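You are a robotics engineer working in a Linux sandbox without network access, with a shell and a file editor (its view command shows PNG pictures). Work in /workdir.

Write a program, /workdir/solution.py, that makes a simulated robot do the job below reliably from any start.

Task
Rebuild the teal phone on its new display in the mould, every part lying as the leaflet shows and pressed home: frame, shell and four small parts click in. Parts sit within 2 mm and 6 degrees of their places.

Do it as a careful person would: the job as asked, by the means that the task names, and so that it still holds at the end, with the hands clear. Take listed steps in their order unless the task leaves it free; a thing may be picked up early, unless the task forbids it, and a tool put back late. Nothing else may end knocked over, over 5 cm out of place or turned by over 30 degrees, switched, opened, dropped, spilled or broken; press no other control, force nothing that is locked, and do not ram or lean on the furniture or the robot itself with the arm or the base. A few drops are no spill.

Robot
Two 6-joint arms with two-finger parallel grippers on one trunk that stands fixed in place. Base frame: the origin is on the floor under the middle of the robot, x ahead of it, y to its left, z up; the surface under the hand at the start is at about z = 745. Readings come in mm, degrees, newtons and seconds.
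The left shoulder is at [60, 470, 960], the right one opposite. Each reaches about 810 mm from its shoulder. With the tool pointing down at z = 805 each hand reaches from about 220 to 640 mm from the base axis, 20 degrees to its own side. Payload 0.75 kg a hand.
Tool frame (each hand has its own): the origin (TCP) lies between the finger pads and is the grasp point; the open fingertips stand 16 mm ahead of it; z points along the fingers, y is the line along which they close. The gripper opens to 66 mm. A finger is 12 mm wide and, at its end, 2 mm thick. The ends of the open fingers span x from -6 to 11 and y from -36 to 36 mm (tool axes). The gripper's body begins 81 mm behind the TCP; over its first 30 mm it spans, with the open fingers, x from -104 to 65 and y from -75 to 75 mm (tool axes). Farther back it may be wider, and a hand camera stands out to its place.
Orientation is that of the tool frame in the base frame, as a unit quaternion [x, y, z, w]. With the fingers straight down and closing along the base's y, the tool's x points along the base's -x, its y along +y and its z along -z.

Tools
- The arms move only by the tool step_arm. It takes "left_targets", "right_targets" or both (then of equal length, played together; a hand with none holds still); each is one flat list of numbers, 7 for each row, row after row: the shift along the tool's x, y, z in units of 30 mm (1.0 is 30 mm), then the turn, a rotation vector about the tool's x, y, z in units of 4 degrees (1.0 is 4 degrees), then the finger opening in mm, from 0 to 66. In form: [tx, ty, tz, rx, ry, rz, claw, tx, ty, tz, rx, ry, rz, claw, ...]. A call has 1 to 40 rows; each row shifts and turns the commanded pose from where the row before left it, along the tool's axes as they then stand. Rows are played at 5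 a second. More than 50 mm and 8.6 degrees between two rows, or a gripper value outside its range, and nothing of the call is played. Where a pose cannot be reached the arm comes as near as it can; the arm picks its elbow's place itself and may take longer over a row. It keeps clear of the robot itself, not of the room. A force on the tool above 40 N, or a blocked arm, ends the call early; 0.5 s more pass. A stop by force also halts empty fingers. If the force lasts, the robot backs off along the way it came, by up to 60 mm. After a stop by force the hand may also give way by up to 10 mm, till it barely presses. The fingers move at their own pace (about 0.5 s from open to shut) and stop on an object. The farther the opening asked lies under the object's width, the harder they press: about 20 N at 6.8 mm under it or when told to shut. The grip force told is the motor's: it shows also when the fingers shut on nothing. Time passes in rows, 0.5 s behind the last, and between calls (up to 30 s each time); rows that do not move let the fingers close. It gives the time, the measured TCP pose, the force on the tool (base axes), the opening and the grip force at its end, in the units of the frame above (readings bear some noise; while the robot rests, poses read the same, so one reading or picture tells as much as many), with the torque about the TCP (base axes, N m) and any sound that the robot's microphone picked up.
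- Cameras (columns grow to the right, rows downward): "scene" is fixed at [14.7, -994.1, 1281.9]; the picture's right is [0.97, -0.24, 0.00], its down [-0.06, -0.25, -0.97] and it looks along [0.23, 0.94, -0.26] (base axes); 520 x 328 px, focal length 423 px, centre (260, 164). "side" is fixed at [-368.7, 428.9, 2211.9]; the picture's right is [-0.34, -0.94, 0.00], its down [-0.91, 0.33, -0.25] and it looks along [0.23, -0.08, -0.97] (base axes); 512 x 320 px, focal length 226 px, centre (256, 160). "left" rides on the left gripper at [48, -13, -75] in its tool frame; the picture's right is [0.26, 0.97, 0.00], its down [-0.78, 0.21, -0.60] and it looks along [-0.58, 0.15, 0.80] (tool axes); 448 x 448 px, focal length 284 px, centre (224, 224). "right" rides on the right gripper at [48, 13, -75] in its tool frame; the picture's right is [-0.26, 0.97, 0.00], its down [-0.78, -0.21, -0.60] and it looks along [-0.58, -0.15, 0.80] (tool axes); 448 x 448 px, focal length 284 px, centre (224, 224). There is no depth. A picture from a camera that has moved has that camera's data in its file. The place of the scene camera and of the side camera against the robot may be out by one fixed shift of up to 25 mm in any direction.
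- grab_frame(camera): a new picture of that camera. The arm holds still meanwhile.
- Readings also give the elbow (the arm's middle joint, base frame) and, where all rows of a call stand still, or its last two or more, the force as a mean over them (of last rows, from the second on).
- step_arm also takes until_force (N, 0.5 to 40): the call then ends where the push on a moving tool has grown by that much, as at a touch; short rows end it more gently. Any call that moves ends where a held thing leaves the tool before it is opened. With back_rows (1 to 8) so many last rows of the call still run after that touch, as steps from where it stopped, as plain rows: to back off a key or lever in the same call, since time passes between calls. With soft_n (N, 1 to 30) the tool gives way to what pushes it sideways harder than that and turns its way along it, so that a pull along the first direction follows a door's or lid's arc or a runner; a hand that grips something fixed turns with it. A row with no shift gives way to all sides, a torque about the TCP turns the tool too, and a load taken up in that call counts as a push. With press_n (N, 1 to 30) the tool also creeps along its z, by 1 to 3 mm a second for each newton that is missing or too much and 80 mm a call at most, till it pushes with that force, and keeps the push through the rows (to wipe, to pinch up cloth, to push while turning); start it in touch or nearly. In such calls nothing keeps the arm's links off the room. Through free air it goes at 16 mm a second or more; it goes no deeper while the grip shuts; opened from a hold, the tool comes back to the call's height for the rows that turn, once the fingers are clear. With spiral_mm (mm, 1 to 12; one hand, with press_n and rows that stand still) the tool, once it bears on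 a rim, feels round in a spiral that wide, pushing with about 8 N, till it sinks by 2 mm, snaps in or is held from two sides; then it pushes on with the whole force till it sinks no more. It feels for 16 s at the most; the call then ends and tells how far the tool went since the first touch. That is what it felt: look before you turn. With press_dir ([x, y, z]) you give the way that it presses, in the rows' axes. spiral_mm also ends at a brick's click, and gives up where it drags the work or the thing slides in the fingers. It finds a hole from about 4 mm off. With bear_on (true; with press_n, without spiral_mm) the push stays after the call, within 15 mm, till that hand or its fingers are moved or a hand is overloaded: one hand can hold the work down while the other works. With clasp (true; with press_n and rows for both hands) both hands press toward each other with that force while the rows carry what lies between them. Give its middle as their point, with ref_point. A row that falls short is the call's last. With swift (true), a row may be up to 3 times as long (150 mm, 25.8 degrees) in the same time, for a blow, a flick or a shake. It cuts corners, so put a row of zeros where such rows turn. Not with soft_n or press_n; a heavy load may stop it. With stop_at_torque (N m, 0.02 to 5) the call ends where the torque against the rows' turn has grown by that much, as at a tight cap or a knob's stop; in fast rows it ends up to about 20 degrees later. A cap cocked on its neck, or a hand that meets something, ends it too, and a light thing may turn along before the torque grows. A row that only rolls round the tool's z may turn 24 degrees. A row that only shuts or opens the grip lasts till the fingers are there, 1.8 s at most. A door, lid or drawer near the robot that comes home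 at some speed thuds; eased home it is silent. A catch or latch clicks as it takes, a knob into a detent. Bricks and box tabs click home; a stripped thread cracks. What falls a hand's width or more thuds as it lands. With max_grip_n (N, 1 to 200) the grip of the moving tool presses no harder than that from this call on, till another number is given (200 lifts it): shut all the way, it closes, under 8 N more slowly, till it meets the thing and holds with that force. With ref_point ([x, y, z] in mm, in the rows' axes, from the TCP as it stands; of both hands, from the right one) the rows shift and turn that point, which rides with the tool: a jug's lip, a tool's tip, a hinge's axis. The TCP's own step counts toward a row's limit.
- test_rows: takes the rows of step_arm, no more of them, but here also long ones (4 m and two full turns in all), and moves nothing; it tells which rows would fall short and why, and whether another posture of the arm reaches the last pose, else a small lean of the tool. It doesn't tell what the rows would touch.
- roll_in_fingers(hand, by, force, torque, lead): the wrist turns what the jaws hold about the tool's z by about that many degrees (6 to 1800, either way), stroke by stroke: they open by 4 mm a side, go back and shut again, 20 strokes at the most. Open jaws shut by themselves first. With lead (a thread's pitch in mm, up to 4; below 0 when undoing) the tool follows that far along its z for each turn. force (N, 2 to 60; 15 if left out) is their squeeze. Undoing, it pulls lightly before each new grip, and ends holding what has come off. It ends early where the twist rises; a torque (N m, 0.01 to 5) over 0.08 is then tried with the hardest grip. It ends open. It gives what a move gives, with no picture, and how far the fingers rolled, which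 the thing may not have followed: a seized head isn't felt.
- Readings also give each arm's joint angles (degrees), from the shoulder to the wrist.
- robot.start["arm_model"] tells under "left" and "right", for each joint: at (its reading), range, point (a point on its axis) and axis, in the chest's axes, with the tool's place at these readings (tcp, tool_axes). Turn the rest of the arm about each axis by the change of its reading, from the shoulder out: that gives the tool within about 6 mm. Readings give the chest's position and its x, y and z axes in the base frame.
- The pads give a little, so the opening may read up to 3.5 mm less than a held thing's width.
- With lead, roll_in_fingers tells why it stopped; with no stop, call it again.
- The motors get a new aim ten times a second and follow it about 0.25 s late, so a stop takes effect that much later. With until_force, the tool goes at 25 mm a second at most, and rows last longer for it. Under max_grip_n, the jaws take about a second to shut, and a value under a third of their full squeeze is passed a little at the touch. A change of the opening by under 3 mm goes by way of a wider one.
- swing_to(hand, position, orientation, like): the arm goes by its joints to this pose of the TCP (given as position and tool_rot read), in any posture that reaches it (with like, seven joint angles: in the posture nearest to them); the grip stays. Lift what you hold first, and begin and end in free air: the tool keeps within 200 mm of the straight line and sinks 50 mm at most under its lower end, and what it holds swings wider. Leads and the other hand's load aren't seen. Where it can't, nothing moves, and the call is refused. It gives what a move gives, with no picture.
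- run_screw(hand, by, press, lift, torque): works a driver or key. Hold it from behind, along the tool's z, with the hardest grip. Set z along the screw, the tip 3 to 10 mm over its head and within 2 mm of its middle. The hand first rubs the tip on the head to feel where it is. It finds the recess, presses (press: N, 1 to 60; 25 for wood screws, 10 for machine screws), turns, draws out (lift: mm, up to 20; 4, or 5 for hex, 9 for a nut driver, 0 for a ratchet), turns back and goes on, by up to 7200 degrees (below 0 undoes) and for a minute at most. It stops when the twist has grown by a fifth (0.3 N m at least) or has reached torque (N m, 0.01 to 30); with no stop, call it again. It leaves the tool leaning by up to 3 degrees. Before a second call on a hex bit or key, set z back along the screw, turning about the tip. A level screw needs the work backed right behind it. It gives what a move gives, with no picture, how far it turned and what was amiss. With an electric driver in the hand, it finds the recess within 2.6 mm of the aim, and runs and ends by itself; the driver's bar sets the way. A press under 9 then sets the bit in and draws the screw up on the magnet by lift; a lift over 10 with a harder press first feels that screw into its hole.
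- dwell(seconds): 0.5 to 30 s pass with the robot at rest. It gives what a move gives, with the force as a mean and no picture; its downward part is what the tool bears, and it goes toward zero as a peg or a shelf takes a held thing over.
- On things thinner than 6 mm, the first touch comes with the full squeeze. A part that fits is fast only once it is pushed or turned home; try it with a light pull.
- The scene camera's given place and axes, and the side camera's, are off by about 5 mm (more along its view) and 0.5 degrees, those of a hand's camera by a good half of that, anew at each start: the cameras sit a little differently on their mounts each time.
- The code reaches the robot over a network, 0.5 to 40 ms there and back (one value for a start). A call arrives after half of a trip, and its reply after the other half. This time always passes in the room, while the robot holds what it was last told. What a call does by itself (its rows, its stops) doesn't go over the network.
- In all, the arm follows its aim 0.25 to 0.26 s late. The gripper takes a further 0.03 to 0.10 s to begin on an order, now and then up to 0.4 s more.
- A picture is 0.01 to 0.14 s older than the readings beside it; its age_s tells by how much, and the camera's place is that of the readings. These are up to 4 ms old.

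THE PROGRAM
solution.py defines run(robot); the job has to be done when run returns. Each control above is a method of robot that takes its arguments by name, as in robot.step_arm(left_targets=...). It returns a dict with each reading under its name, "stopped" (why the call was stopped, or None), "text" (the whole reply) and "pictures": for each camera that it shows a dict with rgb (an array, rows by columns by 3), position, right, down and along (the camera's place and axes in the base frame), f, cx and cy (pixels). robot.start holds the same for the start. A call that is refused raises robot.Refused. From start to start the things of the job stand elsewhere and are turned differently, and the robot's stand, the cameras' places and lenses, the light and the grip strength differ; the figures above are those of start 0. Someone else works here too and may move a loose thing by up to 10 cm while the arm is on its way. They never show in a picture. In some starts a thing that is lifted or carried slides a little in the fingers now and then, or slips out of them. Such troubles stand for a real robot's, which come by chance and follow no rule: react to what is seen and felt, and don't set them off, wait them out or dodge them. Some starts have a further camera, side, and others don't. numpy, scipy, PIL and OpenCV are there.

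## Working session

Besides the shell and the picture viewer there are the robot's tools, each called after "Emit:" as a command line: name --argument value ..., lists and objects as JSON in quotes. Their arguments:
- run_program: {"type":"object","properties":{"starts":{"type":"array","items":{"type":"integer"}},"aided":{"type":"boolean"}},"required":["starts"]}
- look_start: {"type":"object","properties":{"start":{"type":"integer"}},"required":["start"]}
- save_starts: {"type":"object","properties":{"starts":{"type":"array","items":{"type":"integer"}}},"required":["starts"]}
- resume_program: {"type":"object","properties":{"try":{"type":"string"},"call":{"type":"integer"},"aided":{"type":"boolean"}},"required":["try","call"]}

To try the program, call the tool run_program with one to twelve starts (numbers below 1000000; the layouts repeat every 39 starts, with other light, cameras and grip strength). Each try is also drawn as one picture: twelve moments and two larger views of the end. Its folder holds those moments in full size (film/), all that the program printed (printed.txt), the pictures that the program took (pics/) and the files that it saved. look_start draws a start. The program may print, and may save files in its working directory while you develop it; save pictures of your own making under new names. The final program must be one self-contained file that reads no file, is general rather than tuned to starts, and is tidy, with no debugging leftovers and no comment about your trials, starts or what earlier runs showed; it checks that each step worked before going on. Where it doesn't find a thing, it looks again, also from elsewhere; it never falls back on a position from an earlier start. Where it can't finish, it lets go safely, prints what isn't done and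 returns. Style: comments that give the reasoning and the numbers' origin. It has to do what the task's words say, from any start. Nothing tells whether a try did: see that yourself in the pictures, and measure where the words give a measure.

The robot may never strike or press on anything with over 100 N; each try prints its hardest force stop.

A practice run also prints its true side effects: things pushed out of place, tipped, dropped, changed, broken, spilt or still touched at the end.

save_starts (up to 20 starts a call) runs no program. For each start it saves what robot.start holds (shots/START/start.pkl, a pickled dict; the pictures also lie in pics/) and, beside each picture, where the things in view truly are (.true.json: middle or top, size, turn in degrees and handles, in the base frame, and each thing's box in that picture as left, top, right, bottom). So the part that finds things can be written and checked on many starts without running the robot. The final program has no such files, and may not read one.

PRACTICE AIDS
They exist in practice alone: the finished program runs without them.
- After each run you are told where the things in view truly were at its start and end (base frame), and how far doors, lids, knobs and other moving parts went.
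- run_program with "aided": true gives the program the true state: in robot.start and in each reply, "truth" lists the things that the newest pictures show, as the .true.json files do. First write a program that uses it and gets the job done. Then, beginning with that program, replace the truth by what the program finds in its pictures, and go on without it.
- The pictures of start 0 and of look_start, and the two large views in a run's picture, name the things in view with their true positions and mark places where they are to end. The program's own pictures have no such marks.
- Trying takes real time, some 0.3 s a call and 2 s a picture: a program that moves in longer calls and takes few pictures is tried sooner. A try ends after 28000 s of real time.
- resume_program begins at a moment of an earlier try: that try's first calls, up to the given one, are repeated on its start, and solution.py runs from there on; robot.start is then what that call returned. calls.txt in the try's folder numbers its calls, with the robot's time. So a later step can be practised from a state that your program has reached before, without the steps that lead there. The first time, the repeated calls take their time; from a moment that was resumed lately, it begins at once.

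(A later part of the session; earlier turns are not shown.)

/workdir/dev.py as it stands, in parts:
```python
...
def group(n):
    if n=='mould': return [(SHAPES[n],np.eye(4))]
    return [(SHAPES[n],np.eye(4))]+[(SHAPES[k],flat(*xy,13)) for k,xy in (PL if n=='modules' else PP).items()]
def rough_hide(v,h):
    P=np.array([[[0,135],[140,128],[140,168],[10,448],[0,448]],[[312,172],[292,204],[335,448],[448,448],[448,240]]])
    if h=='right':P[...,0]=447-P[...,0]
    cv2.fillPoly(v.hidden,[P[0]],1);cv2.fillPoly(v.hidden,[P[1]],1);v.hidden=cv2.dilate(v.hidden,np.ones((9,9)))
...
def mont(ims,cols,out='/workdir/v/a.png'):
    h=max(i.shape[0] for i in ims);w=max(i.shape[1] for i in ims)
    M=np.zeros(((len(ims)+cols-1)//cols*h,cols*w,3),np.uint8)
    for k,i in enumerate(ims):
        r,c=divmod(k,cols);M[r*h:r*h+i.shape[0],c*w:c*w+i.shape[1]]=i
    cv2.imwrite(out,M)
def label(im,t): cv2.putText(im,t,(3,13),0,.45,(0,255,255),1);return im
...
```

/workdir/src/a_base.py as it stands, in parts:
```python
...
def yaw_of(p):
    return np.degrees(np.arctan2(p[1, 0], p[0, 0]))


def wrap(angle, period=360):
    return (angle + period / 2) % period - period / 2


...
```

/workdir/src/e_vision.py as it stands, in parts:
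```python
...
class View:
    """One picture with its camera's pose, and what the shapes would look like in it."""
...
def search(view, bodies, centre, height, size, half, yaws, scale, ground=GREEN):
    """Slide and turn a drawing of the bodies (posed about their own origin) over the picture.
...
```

```bash
cd /workdir; cat fing.py; echo ------; cat fing2.py; echo -----; cat x1.py; echo ----; cat lm.py; ls shots | head -50; ls shots/0 shots/0/pics; cat shots/0/pics/*left*.true.json | head -c 1500
```

```text
from dev import *
from scipy.optimize import least_squares
def edge_points(v,a,b,n,reach,side):
    t=np.linspace(0,1,n)[:,None];px=a+(b-a)*t;d=(b-a)/norm(b-a);nr=np.tile(np.array([d[1],-d[0]])*side,(n,1))
    off=np.arange(-reach,reach+.1,.25);S=cross_sections(v.image,px,nr,off).mean(2)
    g=S[:,8:]-S[:,:-8];dark=S[:,:-8]
    g=g*(dark<np.median(dark.min(1))+3.5)
    k=np.clip(g.argmax(1),5,g.shape[1]-6);w=np.array([g[i,k[i]-5:k[i]+6] for i in range(n)]);w=np.maximum(w-w.max(1,keepdims=True)*.5,0)
    o=off[k+4]+(w*np.arange(-5,6)).sum(1)/(w.sum(1)+1e-9)*.25
    return px+nr*o[:,None],g.max(1)
# right hand, tool frame, fingers shut; sign of y per finger
def lines(P):
    return P
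INIT={1:dict(A=(7.9,0,18.6),B=(-2,0,18.6),K=(9.7,4.2,-40.5),C=(-22,0,-45)),-1:dict(A=(7.9,0,18.6),B=(-2,0,18.6),K=(9.7,-4.2,-40.5),C=(-22,0,-45))}
CAMP=np.array([48,13,-75.]);CAMR=np.array([[-0.2566,0.9665,0],[-0.7755,-0.2060,-0.5968],[-0.5768,-0.1531,0.8024]]).T
def pics():
    out=[]
    for run in['005_start12','009_start29','009_start37','006_start2']:
        if not os.path.exists(f'runs/{run}/log.pkl'):continue
        for e in pickle.load(open(f'runs/{run}/log.pkl','rb')):
            if e.get('tag') in('fing66','fing50','fing35'):out.append((run+e['h'],e['h'],float(e['tag'][4:]),e['pic']))
    for s in range(39):
        d=pickle.load(open(f'shots/{s}/start.pkl','rb'))
        for h in('left','right'):out.append((f'{s}{h}',h,66.,d['pictures'][h]))
    return out
def mirrored(pic,h):
    p=dict(pic)
    if h=='left':p['rgb']=p['rgb'][:,::-1]
    v=View(p);v.camera=pose(CAMP,Rotation.from_matrix(CAMR).as_matrix());return v
if __name__=='__main__':
    ims=[]
    for key,h,op,pic in pics()[:12]:
        v=mirrored(pic,h);im=cv2.resize((v.image*22).clip(0,255).astype(np.uint8)[...,::-1],None,fx=2,fy=2,interpolation=cv2.INTER_CUBIC)
        for s,D in INIT.items():
            Q=v.project(np.array([D[k] for k in'KABC'])+[0,s*op/2,0])
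            cv2.polylines(im,[np.rint(Q*2+.5).astype(np.int32)],False,(0,0,255),1)
        ims.append(label(im[200:700],f'{key} {op}'))
    mont(ims[:6],2)
    v=View(pickle.load(open('runs/009_start29/log.pkl','rb'))[-1]['pic']) if 0 else None
    p=np.array([353.2,-89.4,979.7]);R=np.array([[-0.7095,-0.7038,-0.0364],[-0.6395,0.6212,0.453],[-0.2962,0.3446,-0.8908]]).T
    for u,w in((247,327),(318,366)):
        d=R@[(u-224)/284.3,(w-224)/284.3,1];print([(p+d*(z-p[2])/d[2]).round() for z in(745,790,833)])
------
from fing import *
D=pics();keys=sorted({d[0] for d in D});V=[mirrored(d[3],d[1]) for d in D]
CR=Rotation.from_matrix(CAMR).as_matrix()
def proj(P,cam):
    q=(P-CAMP-cam[:3])@(CR@turn(cam[3:]));return q[...,:2]/q[...,2:]*284.3+223.5
# params: A'(x,y,z) K(x,y) A(x,y,z) B(x,z) C(x,y)
def segs(p,s,op):
    A1=np.array([p[0],p[1],p[7]]);K=np.array([p[3],p[4],-15]);A=np.array([p[5],p[6],p[7]]);B=np.array([p[8],p[6],p[9]]);C=np.array([p[10],p[11],-30])
    S=np.array([[K,A1],[A,B],[B,C]]);S[...,1]=s*(S[...,1]+op/2);return S
p=np.array([8,1.5,18.6,18,10,8,0,18.6,-2,18.6,-17,0.])
def ld(a,b,x):d=(b-a)/norm(b-a);return (x-a)@np.array([d[1],-d[0]])
def r0(k):
    q=p.copy();q[3:5]=k;r=[]
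    for s,op,x in((-1,66,(0,272)),(-1,35,(0,265)),(1,66,(448,141)),(1,35,(435,172))):
        a,b=proj(segs(q,s,op)[0],np.zeros(6));r.append(ld(a,b,np.array(x)))
    return r
p[3:5]=least_squares(r0,p[3:5]).x;print(p,r0(p[3:5]))
cams={k:np.zeros(6) for k in keys}
for it,reach in enumerate((16,10,5,3,3)):
    obs=[]
    for d,v in zip(D,V):
        o=[]
        for s in(-1,1):
            for li,S in enumerate(segs(p,s,d[2])):
                a,b=proj(S,cams[d[0]]);m=4/norm(b-a);x,g=edge_points(v,a+(b-a)*m,b-(b-a)*m,12,reach,-s)
                k=(g>1.2)&(x>2).all(1)&(x<445).all(1);o.append((s,li,x[k]))
        obs.append(o)
    def res1(i,p,cam):
        return np.concatenate([ld(*proj(segs(p,s,D[i][2])[li],cam),x) for s,li,x in obs[i]])
    sc=max(reach/8,.3)
    for rep in range(2):
        for k in keys:
            I=[i for i,d in enumerate(D) if d[0]==k]
            cams[k]=least_squares(lambda c:np.r_[np.concatenate([res1(i,p,c) for i in I]),c/[20,20,20,2,2,2]],cams[k],loss='cauchy',f_scale=sc,max_nfev=10).x
        # Schur step on the shared shape
        H=np.eye(12)*1e-2;g=np.zeros(12)
        for k in keys:
            I=[i for i,d in enumerate(D) if d[0]==k];f=lambda p,c:np.concatenate([res1(i,p,c) for i in I]);r=f(p,cams[k]);w=1/(1+(r/sc)**2)/.3**2
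            Jp=np.array([(f(p+1e-3*e,cams[k])-r)*1e3 for e in np.eye(12)]).T;Jc=np.array([(f(p,cams[k]+1e-3*e)-r)*1e3 for e in np.eye(6)]).T
            Pr=np.diag(1/np.array([2,2,2,.3,.3,.3])**2);Hc=np.linalg.inv((Jc.T*w)@Jc+Pr);X=(Jp.T*w)@Jc
            H+=(Jp.T*w)@Jp-X@Hc@X.T;g+=(Jp.T*w)@r-X@Hc@((Jc.T*w)@r+Pr@cams[k])
        p=p-np.linalg.solve(H,g)
    R=np.concatenate([res1(i,p,cams[D[i][0]]) for i in range(len(D))]);C=np.array(list(cams.values()))
    print(reach,p,np.median(abs(R)).round(2),C.mean(0),C.std(0),flush=True)
print(np.sqrt(np.diag(np.linalg.inv(H))))
for k in keys:
    if k[:3] in('005','009','12l','12r','29l','29r','37l','37r'):print(k,cams[k])
pickle.dump((p,cams),open('fing.pkl','wb'))
ims=[]
for d,v in list(zip(D,V))[:6]:
    im=cv2.resize((v.image*22).clip(0,255).astype(np.uint8)[...,::-1],None,fx=2,fy=2,interpolation=cv2.INTER_CUBIC)
    for s in(-1,1):
        for S in segs(p,s,d[2]):cv2.polylines(im,[np.rint((proj(S,cams[d[0]])*2+.5)*8).astype(np.int32)],False,(0,0,255),1,cv2.LINE_AA,3)
    ims.append(im[220:620])
mont(ims,2)
-----
import pickle
LOG=[]
def run(robot):
    L=Arm(robot,'left');L.swing(pose((330,420,950),DOWN))
    A=Arm(robot,'right');rng=np.random.default_rng(int(robot.start['left_position'][0]))
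    for k,(x,y,yaw) in enumerate([(285,10,90),(285,-100,0),(500,-260,0),(370,-350,90)]):
        T=pose((x,y,815),turn((0,0,yaw))@DOWN)
        if k==0:A.swing(pose((330,-200,950),DOWN))
        A.play(A.line(flat(0,0,60)@T));print(round(A.spare(T)),(A.pose[:3,3]-T[:3,3]).round())
        tip=lambda:carry(A.pose,(3,0,16))
        r=T[:3,3]-A.shoulder;r[2]=0;r/=norm(r);M=np.array([r,[-r[1],r[0],0],[0,0,1]])
        for var in range(4):
          for rep in range(2):
            d=M.T@[[.3,.25,-1],[.15,.25,-1],[-.3,.25,-1],[.3,.25,-1]][var]
            goal=carry(T,(3,0,16))+[*rng.uniform(-4,4,2),0]
            A.play(A.line(flat(*(goal-30*d-tip()))@A.command))
            A.play(A.line(flat(*(goal-16*d-tip()))@A.command,5))
            tr=[]
            for i in range(20):
                e=goal-tip();tr.append(M@e)
                if -e[2]<.3:break
                dz=np.clip(-e[2]*.4,.7,4)
                st=d*dz+(e+d*e[2])*(.8 if var<3 else .5)
                rows=A.line(flat(*st)@A.command,2)
                if var==3 and norm(st)<1.2:rows.insert(0,flat(*st*(1-1.25/norm(st)))@A.command)
                A.play(rows)
            A.play([flat(0,0,3.5)@A.command]);tr.append(M@(goal-tip()))
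            A.play([A.command]*8);tr.append(M@(goal-tip()))
            LOG.append(dict(k=k,var=var,tr=np.array(tr)))
        pickle.dump(LOG,open('log.pkl','wb'))
----
import sys,cv2,numpy as np,pickle,re
# usage: lm.py run regex scale cols [crop x0 y0 x1 y1]
L=pickle.load(open(f'runs/{sys.argv[1]}/log.pkl','rb'));sc=float(sys.argv[3]);cols=int(sys.argv[4])
cr=[int(x) for x in sys.argv[5:9]] or [0,0,448,448]
E=[(i,e) for i,e in enumerate(L) if 'pic' in e and re.search(sys.argv[2],e['tag']+'@'+e['h']+'#'+str(i))]
ims=[cv2.resize(e['pic']['rgb'][cr[1]:cr[3],cr[0]:cr[2],::-1],None,fx=sc,fy=sc,interpolation=cv2.INTER_CUBIC if sc>1 else cv2.INTER_AREA) for i,e in E]
h,w=ims[0].shape[:2];rows=(len(ims)+cols-1)//cols
M=np.zeros((rows*h,cols*w,3),np.uint8)
for k,i in enumerate(ims):
    r,c=divmod(k,cols); M[r*h:r*h+h,c*w:c*w+w]=i
    cv2.putText(M,f"{E[k][0]} {E[k][1]['tag']}",(c*w+3,r*h+12),0,0.45,(0,255,255),1)
cv2.imwrite('v/a.png',M)
0
1
10
11
12
13
14
15
16
17
18
19
2
20
21
22
23
24
25
26
27
28
29
3
30
31
32
33
34
35
36
37
38
4
5
6
7
8
9
shots/0:
pics
start.pkl

shots/0/pics:
000_left.json
000_left.png
000_left.true.json
000_right.json
000_right.png
000_right.true.json
000_scene.json
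000_scene.png
000_scene.true.json
000_side.json
000_side.png
000_side.true.json
{"time_s": 0.0, "things": [{"name": "small display", "centre": [418.0, 302.0, 759.0], "size": [128.0, 59.0, 2.0], "yaw": -89.0, "tilt": 0, "foot_top_z": [758.0, 760.0], "box": [215, 101, 313, 165]}, {"name": "earpiece", "centre": [405.0, -158.0, 760.0], "size": [7.0, 14.0, 4.0], "yaw": -66.0, "tilt": 0, "foot_top_z": [758.0, 762.0]}, {"name": "selfie camera", "centre": [424.0, -200.0, 760.0], "size": [8.0, 8.0, 5.0], "yaw": -66.0, "tilt": 0, "foot_top_z": [758.0, 763.0]}, {"name": "vibration motor", "centre": [387.0, -116.0, 760.0], "size": [9.0, 9.0, 4.0], "yaw": -66.0, "tilt": 0, "foot_top_z": [758.0, 762.0]}, {"name": "main board", "centre": [511.0, -67.0, 759.0], "size": [28.0, 50.0, 2.0], "yaw": -66.0, "tilt": 0, "foot_top_z": [758.0, 760.0]}, {"name": "charging board", "centre": [534.0, -118.0, 760.0], "size": [20.0, 22.0, 4.0], "yaw": -66.0, "tilt": 0, "foot_top_z": [758.0, 762.0]}, {"name": "headphone jack", "centre": [445.0, -247.0, 760.0], "size": [14.0, 7.0, 4.0], "yaw": -66.0, "tilt": 0, "foot_top_z": [758.0, 762.0]}, {"name": "slim battery", "centre": [564.0, -185.0, 760.0], "size": [53.0, 43.0, 5.0], "yaw": -66.0, "tilt": 0, "foot_top_z": [758.0, 763.0]}, {"name": "mid frame", "centre": [508.0, 303.0, 760.0], "size": [128.0, 59.0, 5.0], "yaw": -89.0, "tilt": 0, "foot_top_z": [758.0, 763.0], "box": [200, 163, 286, 213]}, {"name": "main camera", "centre": [438.0, -93.0, 760.0], "size": [11.0, 11.0, 4.0], "yaw": -66.0, "tilt": 0, "foot_top_z": [758.0, 762.0]}, {"na
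```

View /workdir/start0/pics/000_side.png

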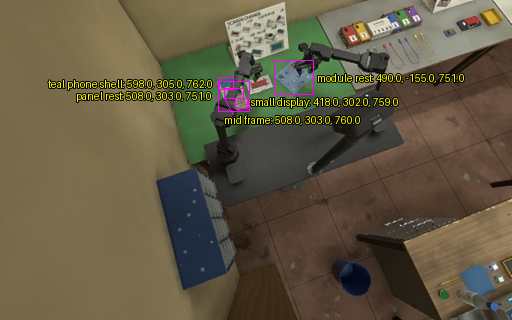

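View /workdir/start0/pics/000_right.png

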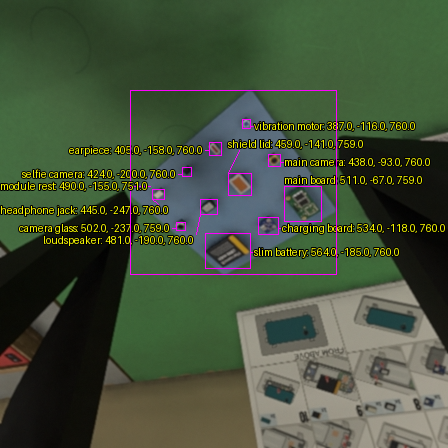

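```bash
cd /workdir; cat tab.py; python3 tab.py | cut -c1-170
```

```text
import json,glob,pickle,numpy as np
for s in range(39):
    T={}
    for f in glob.glob(f'shots/{s}/pics/*.true.json'):
        for t in json.load(open(f))['things']: T[t['name']]=t
    d=pickle.load(open(f'shots/{s}/start.pkl','rb'))
    o=f'{s:2d} '
    for n in ['display mould','panel rest','module rest']:
        o+= f"{n[:7]} {T[n]['centre']} {T[n]['yaw']} | " if n in T else '-- | '
    print(o,len(T),list(d['pictures']),d['left_position'],d['right_position'],round(d['pictures']['left']['f']),round(d['pictures']['right']['f']))
    if s in(1,2):
        for t in T.values(): print('    ',t)
 0 -- | panel r [508.0, 303.0, 751.0] -89.0 | module  [490.0, -155.0, 751.0] -66.0 |  16 ['scene', 'right', 'left', 'side'] [354.3, 222.4, 1074.8] [330.8, -121.2, 1019.9]
 1 display [560.0, 205.0, 758.0] -90.0 | -- | module  [536.0, -77.0, 751.0] -66.0 |  16 ['scene', 'right', 'left', 'side'] [345.2, 234.8, 1003.8] [350.4, -39.4, 1008.3] 2
     {'name': 'small display', 'centre': [445.0, 420.0, 759.0], 'size': [128.0, 59.0, 2.0], 'yaw': -94.0, 'tilt': 0, 'foot_top_z': [758.0, 760.0], 'box': [270, 184, 370, 
     {'name': 'earpiece', 'centre': [452.0, -80.0, 760.0], 'size': [7.0, 14.0, 4.0], 'yaw': -66.0, 'tilt': 0, 'foot_top_z': [758.0, 762.0]}
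     {'name': 'selfie camera', 'centre': [470.0, -122.0, 760.0], 'size': [8.0, 8.0, 5.0], 'yaw': -66.0, 'tilt': 0, 'foot_top_z': [758.0, 763.0]}
     {'name': 'vibration motor', 'centre': [433.0, -37.0, 760.0], 'size': [9.0, 9.0, 4.0], 'yaw': -66.0, 'tilt': 0, 'foot_top_z': [758.0, 762.0]}
     {'name': 'main board', 'centre': [558.0, 11.0, 759.0], 'size': [28.0, 50.0, 2.0], 'yaw': -66.0, 'tilt': 0, 'foot_top_z': [758.0, 760.0]}
     {'name': 'charging board', 'centre': [581.0, -40.0, 760.0], 'size': [20.0, 22.0, 4.0], 'yaw': -66.0, 'tilt': 0, 'foot_top_z': [758.0, 762.0]}
     {'name': 'headphone jack', 'centre': [491.0, -169.0, 760.0], 'size': [14.0, 7.0, 4.0], 'yaw': -66.0, 'tilt': 0, 'foot_top_z': [758.0, 762.0]}
     {'name': 'slim battery', 'centre': [611.0, -108.0, 760.0], 'size': [53.0, 43.0, 5.0], 'yaw': -66.0, 'tilt': 0, 'foot_top_z': [758.0, 763.0]}
     {'name': 'mid frame', 'centre': [535.0, 414.0, 760.0], 'size': [128.0, 59.0, 5.0], 'yaw': -94.0, 'tilt': 0, 'foot_top_z': [758.0, 763.0], 'box': [241, 237, 318, 288]
     {'name': 'main camera', 'centre': [484.0, -15.0, 760.0], 'size': [11.0, 11.0, 4.0], 'yaw': -66.0, 'tilt': 0, 'foot_top_z': [758.0, 762.0]}
     {'name': 'shield lid', 'centre': [505.0, -62.0, 759.0], 'size': [17.0, 25.0, 2.0], 'yaw': -66.0, 'tilt': 0, 'foot_top_z': [758.0, 760.0]}
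     {'name': 'loudspeaker', 'centre': [527.0, -112.0, 760.0], 'size': [19.0, 13.0, 4.0], 'yaw': -66.0, 'tilt': 0, 'foot_top_z': [758.0, 762.0]}
     {'name': 'teal phone shell', 'centre': [625.0, 407.0, 762.0], 'size': [128.0, 59.0, 7.0], 'yaw': -94.0, 'tilt': 0, 'foot_top_z': [758.0, 765.0], 'box': [217, 280, 29
     {'name': 'camera glass', 'centre': [548.0, -159.0, 759.0], 'size': [13.0, 13.0, 3.0], 'yaw': -66.0, 'tilt': 0, 'foot_top_z': [758.0, 761.0]}
     {'name': 'module rest', 'centre': [536.0, -77.0, 751.0], 'size': [206.0, 204.0, 13.0], 'yaw': -66.0, 'tilt': 0, 'foot_top_z': [745.0, 758.0]}
     {'name': 'display mould', 'centre': [560.0, 205.0, 758.0], 'size': [176.0, 106.0, 27.0], 'yaw': -90.0, 'tilt': 0, 'foot_top_z': [745.0, 772.0], 'box': [93, 197, 215,
 2 display [510.0, 105.0, 758.0] -90.0 | panel r [493.0, 351.0, 751.0] -100.0 | module  [507.0, -164.0, 751.0] -83.0 |  16 ['scene', 'right', 'left', 'side'] [357.9, 214.
     {'name': 'small display', 'centre': [404.0, 367.0, 759.0], 'size': [128.0, 59.0, 2.0], 'yaw': -100.0, 'tilt': 0, 'foot_top_z': [758.0, 760.0], 'box': [273, 83, 378, 
     {'name': 'earpiece', 'centre': [425.0, -142.0, 760.0], 'size': [7.0, 14.0, 4.0], 'yaw': -83.0, 'tilt': 0, 'foot_top_z': [758.0, 762.0]}
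     {'name': 'selfie camera', 'centre': [431.0, -187.0, 760.0], 'size': [8.0, 8.0, 5.0], 'yaw': -83.0, 'tilt': 0, 'foot_top_z': [758.0, 763.0]}
     {'name': 'vibration motor', 'centre': [420.0, -96.0, 760.0], 'size': [9.0, 9.0, 4.0], 'yaw': -83.0, 'tilt': 0, 'foot_top_z': [758.0, 762.0]}
     {'name': 'main board', 'centre': [554.0, -86.0, 759.0], 'size': [28.0, 50.0, 2.0], 'yaw': -83.0, 'tilt': 0, 'foot_top_z': [758.0, 760.0]}
     {'name': 'charging board', 'centre': [560.0, -141.0, 760.0], 'size': [20.0, 22.0, 4.0], 'yaw': -83.0, 'tilt': 0, 'foot_top_z': [758.0, 762.0]}
     {'name': 'headphone jack', 'centre': [437.0, -239.0, 760.0], 'size': [14.0, 7.0, 4.0], 'yaw': -83.0, 'tilt': 0, 'foot_top_z': [758.0, 762.0]}
     {'name': 'slim battery', 'centre': [569.0, -215.0, 760.0], 'size': [53.0, 43.0, 5.0], 'yaw': -83.0, 'tilt': 0, 'foot_top_z': [758.0, 763.0]}
     {'name': 'mid frame', 'centre': [493.0, 351.0, 760.0], 'size': [128.0, 59.0, 5.0], 'yaw': -100.0, 'tilt': 0, 'foot_top_z': [758.0, 763.0], 'box': [248, 151, 340, 202
     {'name': 'main camera', 'centre': [475.0, -89.0, 760.0], 'size': [11.0, 11.0, 4.0], 'yaw': -83.0, 'tilt': 0, 'foot_top_z': [758.0, 762.0]}
     {'name': 'shield lid', 'centre': [482.0, -141.0, 759.0], 'size': [17.0, 25.0, 2.0], 'yaw': -83.0, 'tilt': 0, 'foot_top_z': [758.0, 760.0]}
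     {'name': 'loudspeaker', 'centre': [488.0, -194.0, 760.0], 'size': [19.0, 13.0, 4.0], 'yaw': -83.0, 'tilt': 0, 'foot_top_z': [758.0, 762.0]}
     {'name': 'teal phone shell', 'centre': [581.0, 334.0, 762.0], 'size': [128.0, 59.0, 7.0], 'yaw': -100.0, 'tilt': 0, 'foot_top_z': [758.0, 765.0], 'box': [228, 203, 3
     {'name': 'module rest', 'centre': [507.0, -164.0, 751.0], 'size': [206.0, 204.0, 13.0], 'yaw': -83.0, 'tilt': 0, 'foot_top_z': [745.0, 758.0]}
     {'name': 'display mould', 'centre': [510.0, 105.0, 758.0], 'size': [176.0, 106.0, 27.0], 'yaw': -90.0, 'tilt': 0, 'foot_top_z': [745.0, 772.0], 'box': [52, 126, 189,
     {'name': 'panel rest', 'centre': [493.0, 351.0, 751.0], 'size': [150.0, 262.0, 13.0], 'yaw': -100.0, 'tilt': 0, 'foot_top_z': [745.0, 758.0], 'box': [220, 68, 386, 2
 3 display [510.0, 105.0, 758.0] -90.0 | -- | module  [532.0, -144.0, 751.0] -95.0 |  16 ['scene', 'right', 'left', 'side'] [302.5, 183.5, 1074.0] [339.7, -93.6, 1010.3] 
 4 display [510.0, 105.0, 758.0] -90.0 | panel r [528.0, 307.0, 751.0] -81.0 | module  [498.0, -143.0, 751.0] -82.0 |  16 ['scene', 'right', 'left', 'side'] [450.3, 285.4
 5 display [510.0, 105.0, 758.0] -90.0 | panel r [437.0, 312.0, 751.0] -91.0 | -- |  16 ['scene', 'right', 'left', 'side'] [373.1, 186.4, 1000.4] [341.1, -88.0, 1026.1] 2
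 6 display [510.0, 105.0, 758.0] -90.0 | -- | module  [438.0, -153.0, 751.0] -106.0 |  16 ['scene', 'right', 'left', 'side'] [365.0, 201.3, 981.5] [334.4, -110.9, 1009.8]
 7 display [510.0, 105.0, 758.0] -90.0 | panel r [527.0, 346.0, 751.0] -83.0 | -- |  16 ['scene', 'right', 'left', 'side'] [409.1, 231.9, 990.2] [337.8, -100.6, 1028.0] 2
 8 -- | panel r [513.0, 382.0, 751.0] -71.0 | module  [548.0, -115.0, 751.0] -92.0 |  16 ['scene', 'right', 'left', 'side'] [427.7, 331.3, 1024.4] [345.4, -68.2, 996.9] 2
 9 display [510.0, 105.0, 758.0] -90.0 | panel r [540.0, 305.0, 751.0] -96.0 | module  [473.0, -182.0, 751.0] -70.0 |  16 ['scene', 'right', 'left', 'side'] [304.5, 179.9
10 -- | panel r [563.0, 315.0, 751.0] -101.0 | module  [421.0, -104.0, 751.0] -91.0 |  16 ['scene', 'right', 'left', 'side'] [400.6, 326.5, 987.8] [336.5, -104.7, 1043.9]
11 display [510.0, 105.0, 758.0] -90.0 | -- | module  [507.0, -128.0, 751.0] -74.0 |  16 ['scene', 'right', 'left', 'side'] [350.3, 227.3, 1064.8] [342.9, -82.1, 1029.5] 
12 display [510.0, 105.0, 758.0] -90.0 | panel r [475.0, 368.0, 751.0] -68.0 | -- |  9 ['scene', 'right', 'left', 'side'] [444.7, 308.0, 1016.3] [364.2, -668.3, 1050.9] 2
13 display [510.0, 105.0, 758.0] -90.0 | panel r [539.0, 350.0, 751.0] -92.0 | module  [483.0, -160.0, 751.0] -72.0 |  16 ['scene', 'right', 'left', 'side'] [374.5, 184.4
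14 display [510.0, 105.0, 758.0] -90.0 | panel r [486.0, 361.0, 751.0] -96.0 | -- |  9 ['scene', 'right', 'left', 'side'] [387.2, 280.8, 991.0] [359.4, -674.5, 1039.2] 28
15 display [510.0, 105.0, 758.0] -90.0 | panel r [479.0, 361.0, 751.0] -96.0 | module  [542.0, -153.0, 751.0] -88.0 |  15 ['scene', 'right', 'left', 'side'] [308.5, 172.9
16 display [560.0, 105.0, 758.0] -90.0 | panel r [462.0, 333.0, 751.0] -69.0 | module  [570.0, -161.0, 751.0] -84.0 |  16 ['scene', 'right', 'left', 'side'] [313.5, 164.1
17 display [510.0, 155.0, 758.0] -90.0 | panel r [549.0, 376.0, 751.0] -97.0 | module  [481.0, -124.0, 751.0] -124.0 |  16 ['scene', 'right', 'left', 'side'] [425.4, 382.
18 display [560.0, 155.0, 758.0] -90.0 | panel r [602.0, 391.0, 751.0] -71.0 | module  [458.0, -91.0, 751.0] -68.0 |  16 ['scene', 'right', 'left', 'side'] [477.3, 347.3,
19 display [510.0, 105.0, 758.0] -90.0 | panel r [535.0, 330.0, 751.0] -81.0 | -- |  16 ['scene', 'right', 'left', 'side'] [375.6, 237.8, 984.7] [325.6, -135.0, 1060.1] 2
20 -- | panel r [462.0, 363.0, 751.0] -106.0 | module  [438.0, -151.0, 751.0] -96.0 |  16 ['scene', 'right', 'left', 'side'] [355.9, 218.3, 1022.6] [339.2, -94.9, 1014.8]
21 -- | panel r [590.0, 345.0, 751.0] -69.0 | module  [513.0, -144.0, 751.0] -86.0 |  16 ['scene', 'right', 'left', 'side'] [388.3, 264.0, 1060.7] [340.5, -92.9, 1027.2] 
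22 display [510.0, 105.0, 758.0] -90.0 | panel r [525.0, 350.0, 751.0] -97.0 | -- |  16 ['scene', 'right', 'left', 'side'] [390.1, 256.5, 988.8] [334.3, -112.4, 1003.4] 2
23 -- | panel r [460.0, 384.0, 751.0] -91.0 | module  [558.0, -102.0, 751.0] -59.0 |  16 ['scene', 'right', 'left', 'side'] [358.0, 276.6, 1081.1] [339.2, -95.9, 1016.2] 
24 display [510.0, 105.0, 758.0] -90.0 | panel r [522.0, 370.0, 751.0] -109.0 | -- |  9 ['scene', 'right', 'left', 'side'] [310.9, 168.6, 1049.7] [363.2, -666.6, 976.4] 2
25 -- | panel r [555.0, 334.0, 751.0] -98.0 | module  [559.0, -146.0, 751.0] -106.0 |  16 ['scene', 'right', 'left', 'side'] [429.1, 320.1, 1039.5] [344.1, -76.5, 1021.4]
26 display [610.0, 155.0, 758.0] -90.0 | panel r [500.0, 397.0, 751.0] -67.0 | module  [499.0, -92.0, 751.0] -68.0 |  16 ['scene', 'right', 'left', 'side'] [456.8, 314.7,
27 display [510.0, 105.0, 758.0] -90.0 | panel r [439.0, 354.0, 751.0] -96.0 | -- |  16 ['scene', 'right', 'left', 'side'] [368.1, 196.5, 1012.6] [345.6, -71.3, 1028.5] 2
28 display [560.0, 105.0, 758.0] -90.0 | panel r [566.0, 369.0, 751.0] -74.0 | module  [511.0, -133.0, 751.0] -105.0 |  16 ['scene', 'right', 'left', 'side'] [342.9, 236.
29 display [510.0, 155.0, 758.0] -90.0 | panel r [429.0, 409.0, 751.0] -106.0 | module  [477.0, -110.0, 751.0] -76.0 |  16 ['scene', 'right', 'left', 'side'] [356.9, 268.
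30 display [510.0, 105.0, 758.0] -90.0 | -- | module  [480.0, -149.0, 751.0] -74.0 |  16 ['scene', 'right', 'left', 'side'] [334.9, 249.9, 1056.4] [340.4, -88.9, 983.4] 2
31 display [510.0, 105.0, 758.0] -90.0 | -- | -- |  8 ['scene', 'right', 'left', 'side'] [300.6, 186.2, 1078.2] [363.8, -668.2, 1029.2] 284 284
32 display [510.0, 105.0, 758.0] -90.0 | -- | module  [474.0, -138.0, 751.0] -97.0 |  16 ['scene', 'right', 'left', 'side'] [336.5, 248.3, 1081.2] [346.4, -67.7, 1028.0] 
33 display [510.0, 105.0, 758.0] -90.0 | -- | module  [557.0, -159.0, 751.0] -68.0 |  16 ['scene', 'right', 'left', 'side'] [357.6, 216.5, 1047.6] [397.5, -122.4, 958.0] 
34 display [510.0, 105.0, 758.0] -90.0 | -- | module  [517.0, -122.0, 751.0] -92.0 |  16 ['scene', 'right', 'left', 'side'] [357.1, 216.7, 1040.7] [347.3, -61.7, 1017.8] 
35 display [510.0, 105.0, 758.0] -90.0 | -- | module  [498.0, -180.0, 751.0] -103.0 |  16 ['scene', 'right', 'left', 'side'] [375.5, 181.7, 985.1] [346.3, -62.2, 1016.4] 
36 display [560.0, 105.0, 758.0] -90.0 | panel r [562.0, 349.0, 751.0] -100.0 | -- |  16 ['scene', 'right', 'left', 'side'] [405.5, 247.0, 986.3] [343.1, -78.9, 1030.9] 2
37 -- | panel r [469.0, 361.0, 751.0] -91.0 | module  [458.0, -126.0, 751.0] -78.0 |  16 ['scene', 'right', 'left', 'side'] [357.1, 288.4, 1044.2] [283.1, -54.6, 1042.2] 
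38 display [510.0, 105.0, 758.0] -90.0 | panel r [509.0, 353.0, 751.0] -117.0 | -- |  9 ['scene', 'right', 'left', 'side'] [366.3, 200.3, 999.3] [360.3, -672.6, 1028.1] 2
```

```bash
cd /workdir; cat > t_search.py <<'E'
from dev import *
NM={'display mould':'mould','panel rest':'panels','module rest':'modules'}
for s in range(0,39,2):
    d=pickle.load(open(f'shots/{s}/start.pkl','rb'));T={}
    for f in glob.glob(f'shots/{s}/pics/*.true.json'):
        for t in json.load(open(f))['things']:
            if t['name'] in NM:T[NM[t['name']]]=t
    o=f'{s:2d} '
    for n,h,c,hh,size in(('mould','left',(520,150),12,115),('panels','left',(500,330),8,165),('modules','right',(500,-130),8,160)):
        v=View(d['pictures'][h]);rough_hide(v,h);t0=time.time()
        p,sc=search(v,group(n),(*c,745),hh,size,220,np.arange(-180,180,8) if n!='mould' else np.arange(-180,0,8),4)
        o+=f'| {n} {sc:.2f} '+(f"{(p[:2,3]-T[n]['centre'][:2]).round()} {wrap(yaw_of(p)-T[n]['yaw']):.0f}" if n in T else f'? {p[:2,3]} {yaw_of(p):.0f}')+f' {time.time()-t0:.1f}s'
    print(o,flush=True)
E
python3 t_search.py
```

```text
 0 | mould 0.62 ? [504. 102.] -92 0.4s| panels 0.81 [ 4. -5.] -3 0.8s| modules 0.72 [6. 1.] -2 0.9s
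 2 | mould 0.59 [6. 9.] 6 0.4s| panels 0.76 [-21.   3.] 8 0.8s| modules 0.69 [-3. -2.] -1 0.8s
 4 | mould 0.45 [ 2. -3.] 6 0.3s| panels 0.63 [ 0. -9.] -3 0.8s| modules 0.69 [18. -7.] -2 0.8s
 6 | mould 0.54 [-2. -3.] -10 0.3s| panels 0.69 ? [564. 354.] -108 0.9s| modules 0.72 [ 14. -29.] -2 0.9s
 8 | mould 0.50 ? [508. 134.] -84 0.3s| panels 0.60 [  3. -24.] 3 0.8s| modules 0.76 [ 8. 13.] 0 0.8s
10 | mould 0.36 ? [512. 318.] -12 0.3s| panels 0.71 [-15. -25.] 1 0.8s| modules 0.74 [15. 10.] -1 0.8s
12 | mould 0.52 [-2.  1.] -2 0.3s| panels 0.69 [ 9. -2.] 0 0.8s| modules 0.02 ? [ 424. -350.] -148 0.8s
14 | mould 0.39 [-98. 265.] -2 0.3s| panels 0.60 [14.  5.] 4 0.8s| modules 0.01 ? [ 432. -350.] -148 0.7s
16 | mould 0.77 [28. 13.] -2 0.2s| panels 0.70 [22. 17.] 1 0.7s| modules 0.76 [26. -5.] 0 0.7s
18 | mould 0.38 [ 8. -1.] 6 0.3s| panels 0.70 [ 2. -5.] 3 0.9s| modules 0.80 [10. -3.] 8 0.8s
20 | mould 0.50 ? [516. 106.] -92 0.4s| panels 0.77 [14.  3.] -2 0.8s| modules 0.71 [-6. -3.] -4 0.7s
22 | mould 0.42 [-6.  9.] 6 0.3s| panels 0.69 [-21.   4.] 5 0.8s| modules 0.49 ? [ 620. -198.] -100 0.7s
24 | mould 0.73 [-10.   9.] 6 0.3s| panels 0.57 [-22.   0.] 1 0.7s| modules 0.01 ? [ 380. -350.] 44 0.8s
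26 | mould 0.34 [-154.  215.] -50 0.2s| panels 0.66 [  8. -15.] -1 0.6s| modules 0.72 [13.  2.] 0 0.8s
28 | mould 0.47 [-72. 261.] 22 0.3s| panels 0.68 [18. 13.] -2 0.6s| modules 0.77 [13. -9.] -3 0.6s
30 | mould 0.39 [-74. 193.] 30 0.3s| panels 0.77 ? [504. 346.] -60 0.7s| modules 0.72 [-4.  3.] -2 0.8s
32 | mould 0.39 [  2. -11.] -2 0.2s| panels 0.78 ? [504. 318.] -100 0.7s| modules 0.72 [18.  4.] -3 0.7s
34 | mould 0.69 [-6. 29.] -2 0.3s| panels 0.79 ? [516. 350.] -92 0.8s| modules 0.72 [-21.  -8.] -8 0.7s
36 | mould 0.41 [-64. 265.] -74 0.3s| panels 0.72 [-18.  13.] 8 0.6s| modules 0.66 ? [ 504. -150.] -76 0.8s
38 | mould 0.49 [-10. -15.] 6 0.2s| panels 0.69 [-21. -19.] 1 0.7s| modules 0.01 ? [ 408. -350.] -132 0.8s
```

```bash
cd /workdir; cat > t.py <<'E'
from dev import *
ims=[]
for s in (2,10,14,16,26,28,30,36):
    d=pickle.load(open(f'shots/{s}/start.pkl','rb'));ims.append(label(d['pictures']['left']['rgb'][:340,:,::-1].copy(),str(s)))
mont(ims,4)
E
python3 t.py; python3 - <<'E'
import pickle
for r in ['005_start12','009_start29','009_start37','010_start12']:
    L=pickle.load(open(f'/workdir/runs/{r}/log.pkl','rb'));print(r,[(i,e['tag'],e['h'][0]) for i,e in enumerate(L) if 'pic' in e])
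E
```

```text
005_start12 [(1, 'fing50', 'l'), (3, 'fing50', 'r'), (5, 'fing35', 'l'), (7, 'fing35', 'r'), (9, 'fing20', 'l'), (11, 'fing20', 'r'), (13, 'fing8', 'l'), (15, 'fing8', 'r'), (17, 'fing0', 'l'), (19, 'fing0', 'r'), (21, 'fing66', 'l'), (23, 'fing66', 'r'), (25, 'disp_all', 'l'), (27, 'disp_-40', 'l'), (29, 'disp_0', 'l'), (31, 'disp_40', 'l'), (33, 'frame_all', 'l'), (35, 'frame_-40', 'l'), (37, 'frame_0', 'l'), (39, 'frame_40', 'l'), (41, 'shell_all', 'l'), (43, 'shell_-40', 'l'), (45, 'shell_0', 'l'), (47, 'shell_40', 'l'), (49, 'frame_o-90_-45', 'l'), (51, 'frame_o-90_45', 'l'), (53, 'frame_o-45_-45', 'l'), (55, 'frame_o-45_45', 'l'), (57, 'frame_o45_-45', 'l'), (59, 'frame_o45_45', 'l'), (61, 'frame_o90_-45', 'l'), (63, 'frame_o90_45', 'l'), (66, 'mould_all', 'l'), (68, 'mould15_55', 'l'), (70, 'mould15_0', 'l'), (72, 'mould15_-55', 'l'), (74, 'mould-45_55', 'l'), (76, 'mould-45_0', 'l'), (78, 'mould-45_-55', 'l'), (80, 'mould-90_55', 'l'), (82, 'mould-90_0', 'l'), (84, 'mould-90_-55', 'l'), (87, 'leaf215_800', 'l'), (89, 'leaf140_800', 'l'), (91, 'leaf215_870', 'l'), (95, 'leaf-80_800', 'r'), (98, 'ear', 'r'), (100, 'selfie', 'r'), (102, 'vib', 'r'), (104, 'jack', 'r'), (106, 'speaker', 'r'), (108, 'glass', 'r'), (110, 'ear_o', 'r'), (112, 'selfie_o', 'r'), (114, 'vib_o', 'r'), (116, 'jack_o', 'r'), (118, 'cam_o', 'r'), (120, 'shield_o', 'r'), (122, 'speaker_o', 'r'), (124, 'glass_o', 'r'), (126, 'main_o', 'r'), (128, 'charge_o', 'r'), (130, 'batt_o', 'r')]
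009_start29 [(0, 'edge', 'l'), (2, 'fing50', 'l'), (4, 'fing35', 'l'), (6, 'fing20', 'l'), (8, 'fing10', 'l'), (10, 'fing66', 'l'), (11, 'edge', 'r'), (13, 'fing50', 'r'), (15, 'fing35', 'r'), (17, 'fing20', 'r'), (19, 'fing10', 'r'), (21, 'fing66', 'r'), (23, 'edge', 'r'), (27, 'tray_15', 'r'), (29, 'vib_15', 'r'), (31, 'ear_15', 'r'), (33, 'selfie_15', 'r'), (35, 'jack_15', 'r'), (37, 'glass_15', 'r'), (39, 'speaker_15', 'r'), (41, 'shield_15', 'r'), (43, 'cam_15', 'r'), (45, 'batt_15', 'r'), (49, 'tray_105', 'r'), (51, 'vib_105', 'r'), (53, 'ear_105', 'r'), (55, 'selfie_105', 'r'), (57, 'jack_105', 'r'), (59, 'glass_105', 'r'), (61, 'speaker_105', 'r'), (63, 'shield_105', 'r'), (65, 'cam_105', 'r'), (67, 'batt_105', 'r'), (71, 'tray_-75', 'r'), (73, 'vib_-75', 'r'), (75, 'ear_-75', 'r'), (77, 'selfie_-75', 'r'), (79, 'jack_-75', 'r'), (81, 'glass_-75', 'r'), (83, 'speaker_-75', 'r'), (85, 'shield_-75', 'r'), (87, 'cam_-75', 'r'), (89, 'charge_-75', 'r'), (91, 'batt_-75', 'r'), (95, 'tray_195', 'r'), (97, 'vib_195', 'r'), (99, 'ear_195', 'r'), (101, 'selfie_195', 'r'), (103, 'jack_195', 'r'), (105, 'glass_195', 'r'), (107, 'speaker_195', 'r'), (109, 'shield_195', 'r'), (111, 'cam_195', 'r'), (113, 'main_195', 'r'), (115, 'charge_195', 'r'), (117, 'batt_195', 'r'), (121, 'tray_50', 'r'), (123, 'vib_50', 'r'), (125, 'ear_50', 'r'), (127, 'selfie_50', 'r'), (129, 'jack_50', 'r'), (131, 'glass_50', 'r'), (133, 'speaker_50', 'r'), (135, 'shield_50', 'r'), (137, 'cam_50', 'r'), (139, 'main_50', 'r'), (141, 'charge_50', 'r'), (143, 'batt_50', 'r')]
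009_start37 [(0, 'edge', 'l'), (2, 'fing50', 'l'), (4, 'fing35', 'l'), (6, 'fing20', 'l'), (8, 'fing10', 'l'), (10, 'fing66', 'l'), (11, 'edge', 'r'), (13, 'fing50', 'r'), (15, 'fing35', 'r'), (17, 'fing20', 'r'), (19, 'fing10', 'r'), (21, 'fing66', 'r'), (23, 'edge', 'r'), (27, 'tray_15', 'r'), (29, 'vib_15', 'r'), (31, 'ear_15', 'r'), (33, 'selfie_15', 'r'), (35, 'jack_15', 'r'), (37, 'glass_15', 'r'), (39, 'speaker_15', 'r'), (41, 'shield_15', 'r'), (43, 'cam_15', 'r'), (45, 'batt_15', 'r'), (49, 'tray_105', 'r'), (51, 'vib_105', 'r'), (53, 'ear_105', 'r'), (55, 'selfie_105', 'r'), (57, 'jack_105', 'r'), (59, 'glass_105', 'r'), (61, 'speaker_105', 'r'), (63, 'shield_105', 'r'), (65, 'cam_105', 'r'), (67, 'charge_105', 'r'), (69, 'batt_105', 'r'), (73, 'tray_-75', 'r'), (75, 'vib_-75', 'r'), (77, 'ear_-75', 'r'), (79, 'selfie_-75', 'r'), (81, 'jack_-75', 'r'), (83, 'glass_-75', 'r'), (85, 'speaker_-75', 'r'), (87, 'shield_-75', 'r'), (89, 'cam_-75', 'r'), (91, 'main_-75', 'r'), (93, 'charge_-75', 'r'), (95, 'batt_-75', 'r'), (99, 'tray_195', 'r'), (101, 'vib_195', 'r'), (103, 'ear_195', 'r'), (105, 'selfie_195', 'r'), (107, 'jack_195', 'r'), (109, 'glass_195', 'r'), (111, 'speaker_195', 'r'), (113, 'shield_195', 'r'), (115, 'cam_195', 'r'), (117, 'main_195', 'r'), (119, 'charge_195', 'r'), (121, 'batt_195', 'r'), (125, 'tray_50', 'r'), (127, 'vib_50', 'r'), (129, 'ear_50', 'r'), (131, 'selfie_50', 'r'), (133, 'jack_50', 'r'), (135, 'glass_50', 'r'), (137, 'speaker_50', 'r'), (139, 'shield_50', 'r'), (141, 'cam_50', 'r'), (143, 'main_50', 'r'), (145, 'charge_50', 'r'), (147, 'batt_50', 'r')]
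010_start12 [(2, 'm', 'l'), (8, 'm', 'l'), (14, 'm', 'l'), (20, 'm', 'l'), (26, 'm', 'l'), (32, 'm', 'l'), (35, 'm', 'l'), (38, 'm', 'l'), (41, 'm', 'l'), (44, 'm', 'l'), (47, 'm', 'l'), (50, 'm', 'l'), (53, 'm', 'l'), (56, 'm', 'l'), (59, 'm', 'l'), (62, 'm', 'l'), (65, 'm', 'l'), (68, 'm', 'l'), (71, 'm', 'l'), (74, 'm', 'l'), (77, 'm', 'l'), (80, 'm', 'l'), (83, 'm', 'l'), (86, 'm', 'l'), (89, 'm', 'l'), (92, 'm', 'l'), (95, 'm', 'l'), (98, 'm', 'l'), (101, 'm', 'l'), (104, 'm', 'l'), (107, 'm', 'l'), (110, 'm', 'l'), (113, 'm', 'l'), (116, 'm', 'l'), (119, 'm', 'l'), (122, 'm', 'l'), (125, 'm', 'l'), (128, 'm', 'l'), (131, 'm', 'l'), (134, 'm', 'l'), (137, 'm', 'l'), (140, 'm', 'l'), (143, 'm', 'l'), (146, 'm', 'l'), (149, 'm', 'l'), (152, 'm', 'l'), (155, 'm', 'l'), (158, 'm', 'l'), (161, 'm', 'l'), (164, 'm', 'l'), (167, 'm', 'l'), (170, 'm', 'l'), (173, 'm', 'l'), (176, 'm', 'l'), (179, 'm', 'l'), (182, 'm', 'l'), (185, 'm', 'l'), (188, 'm', 'l'), (191, 'm', 'l'), (194, 'm', 'l'), (197, 'm', 'l'), (200, 'm', 'l'), (203, 'm', 'l'), (206, 'm', 'l'), (209, 'm', 'l'), (212, 'm', 'l'), (215, 'm', 'l'), (218, 'm', 'l'), (221, 'm', 'l'), (224, 'm', 'l'), (227, 'm', 'l'), (230, 'm', 'l'), (233, 'm', 'l'), (236, 'm', 'l'), (239, 'm', 'l'), (242, 'm', 'l'), (245, 'm', 'l'), (248, 'm', 'l'), (251, 'm', 'l'), (254, 'm', 'l'), (257, 'm', 'l'), (260, 'm', 'l'), (263, 'm', 'l'), (266, 'm', 'l'), (269, 'm', 'l'), (272, 'm', 'l'), (275, 'm', 'l'), (278, 'm', 'l'), (281, 'm', 'l')]
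```

View /workdir/v/a.png

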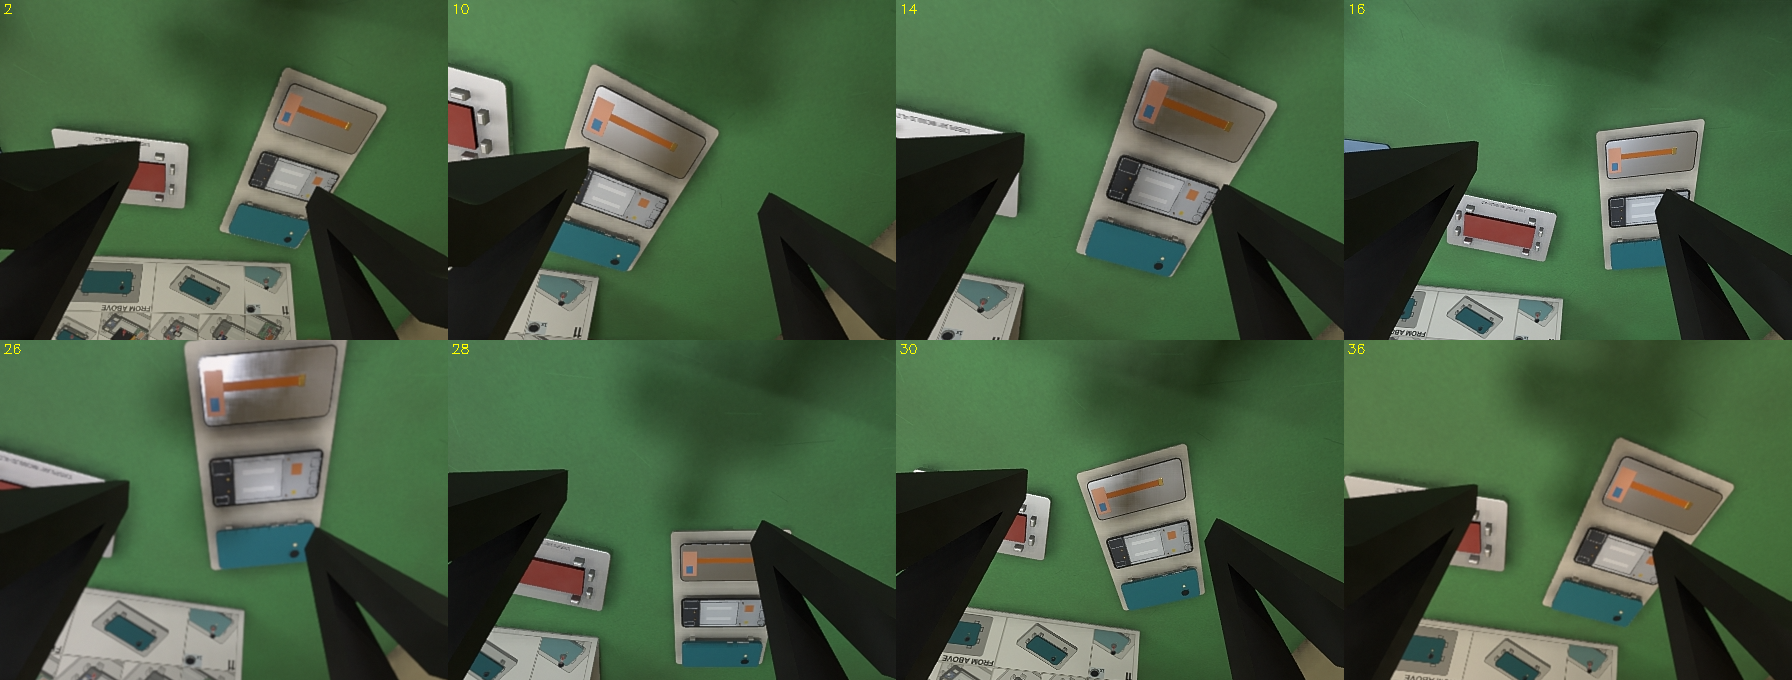

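```bash
cd /workdir; python3 lm.py 005_start12 '#(66|70|74|78|82|84)$' 1.4 3; cp v/a.png v/b.png; python3 lm.py 005_start12 '#(35|39|49|63)$' 2 2
```

```text
(no output)
```

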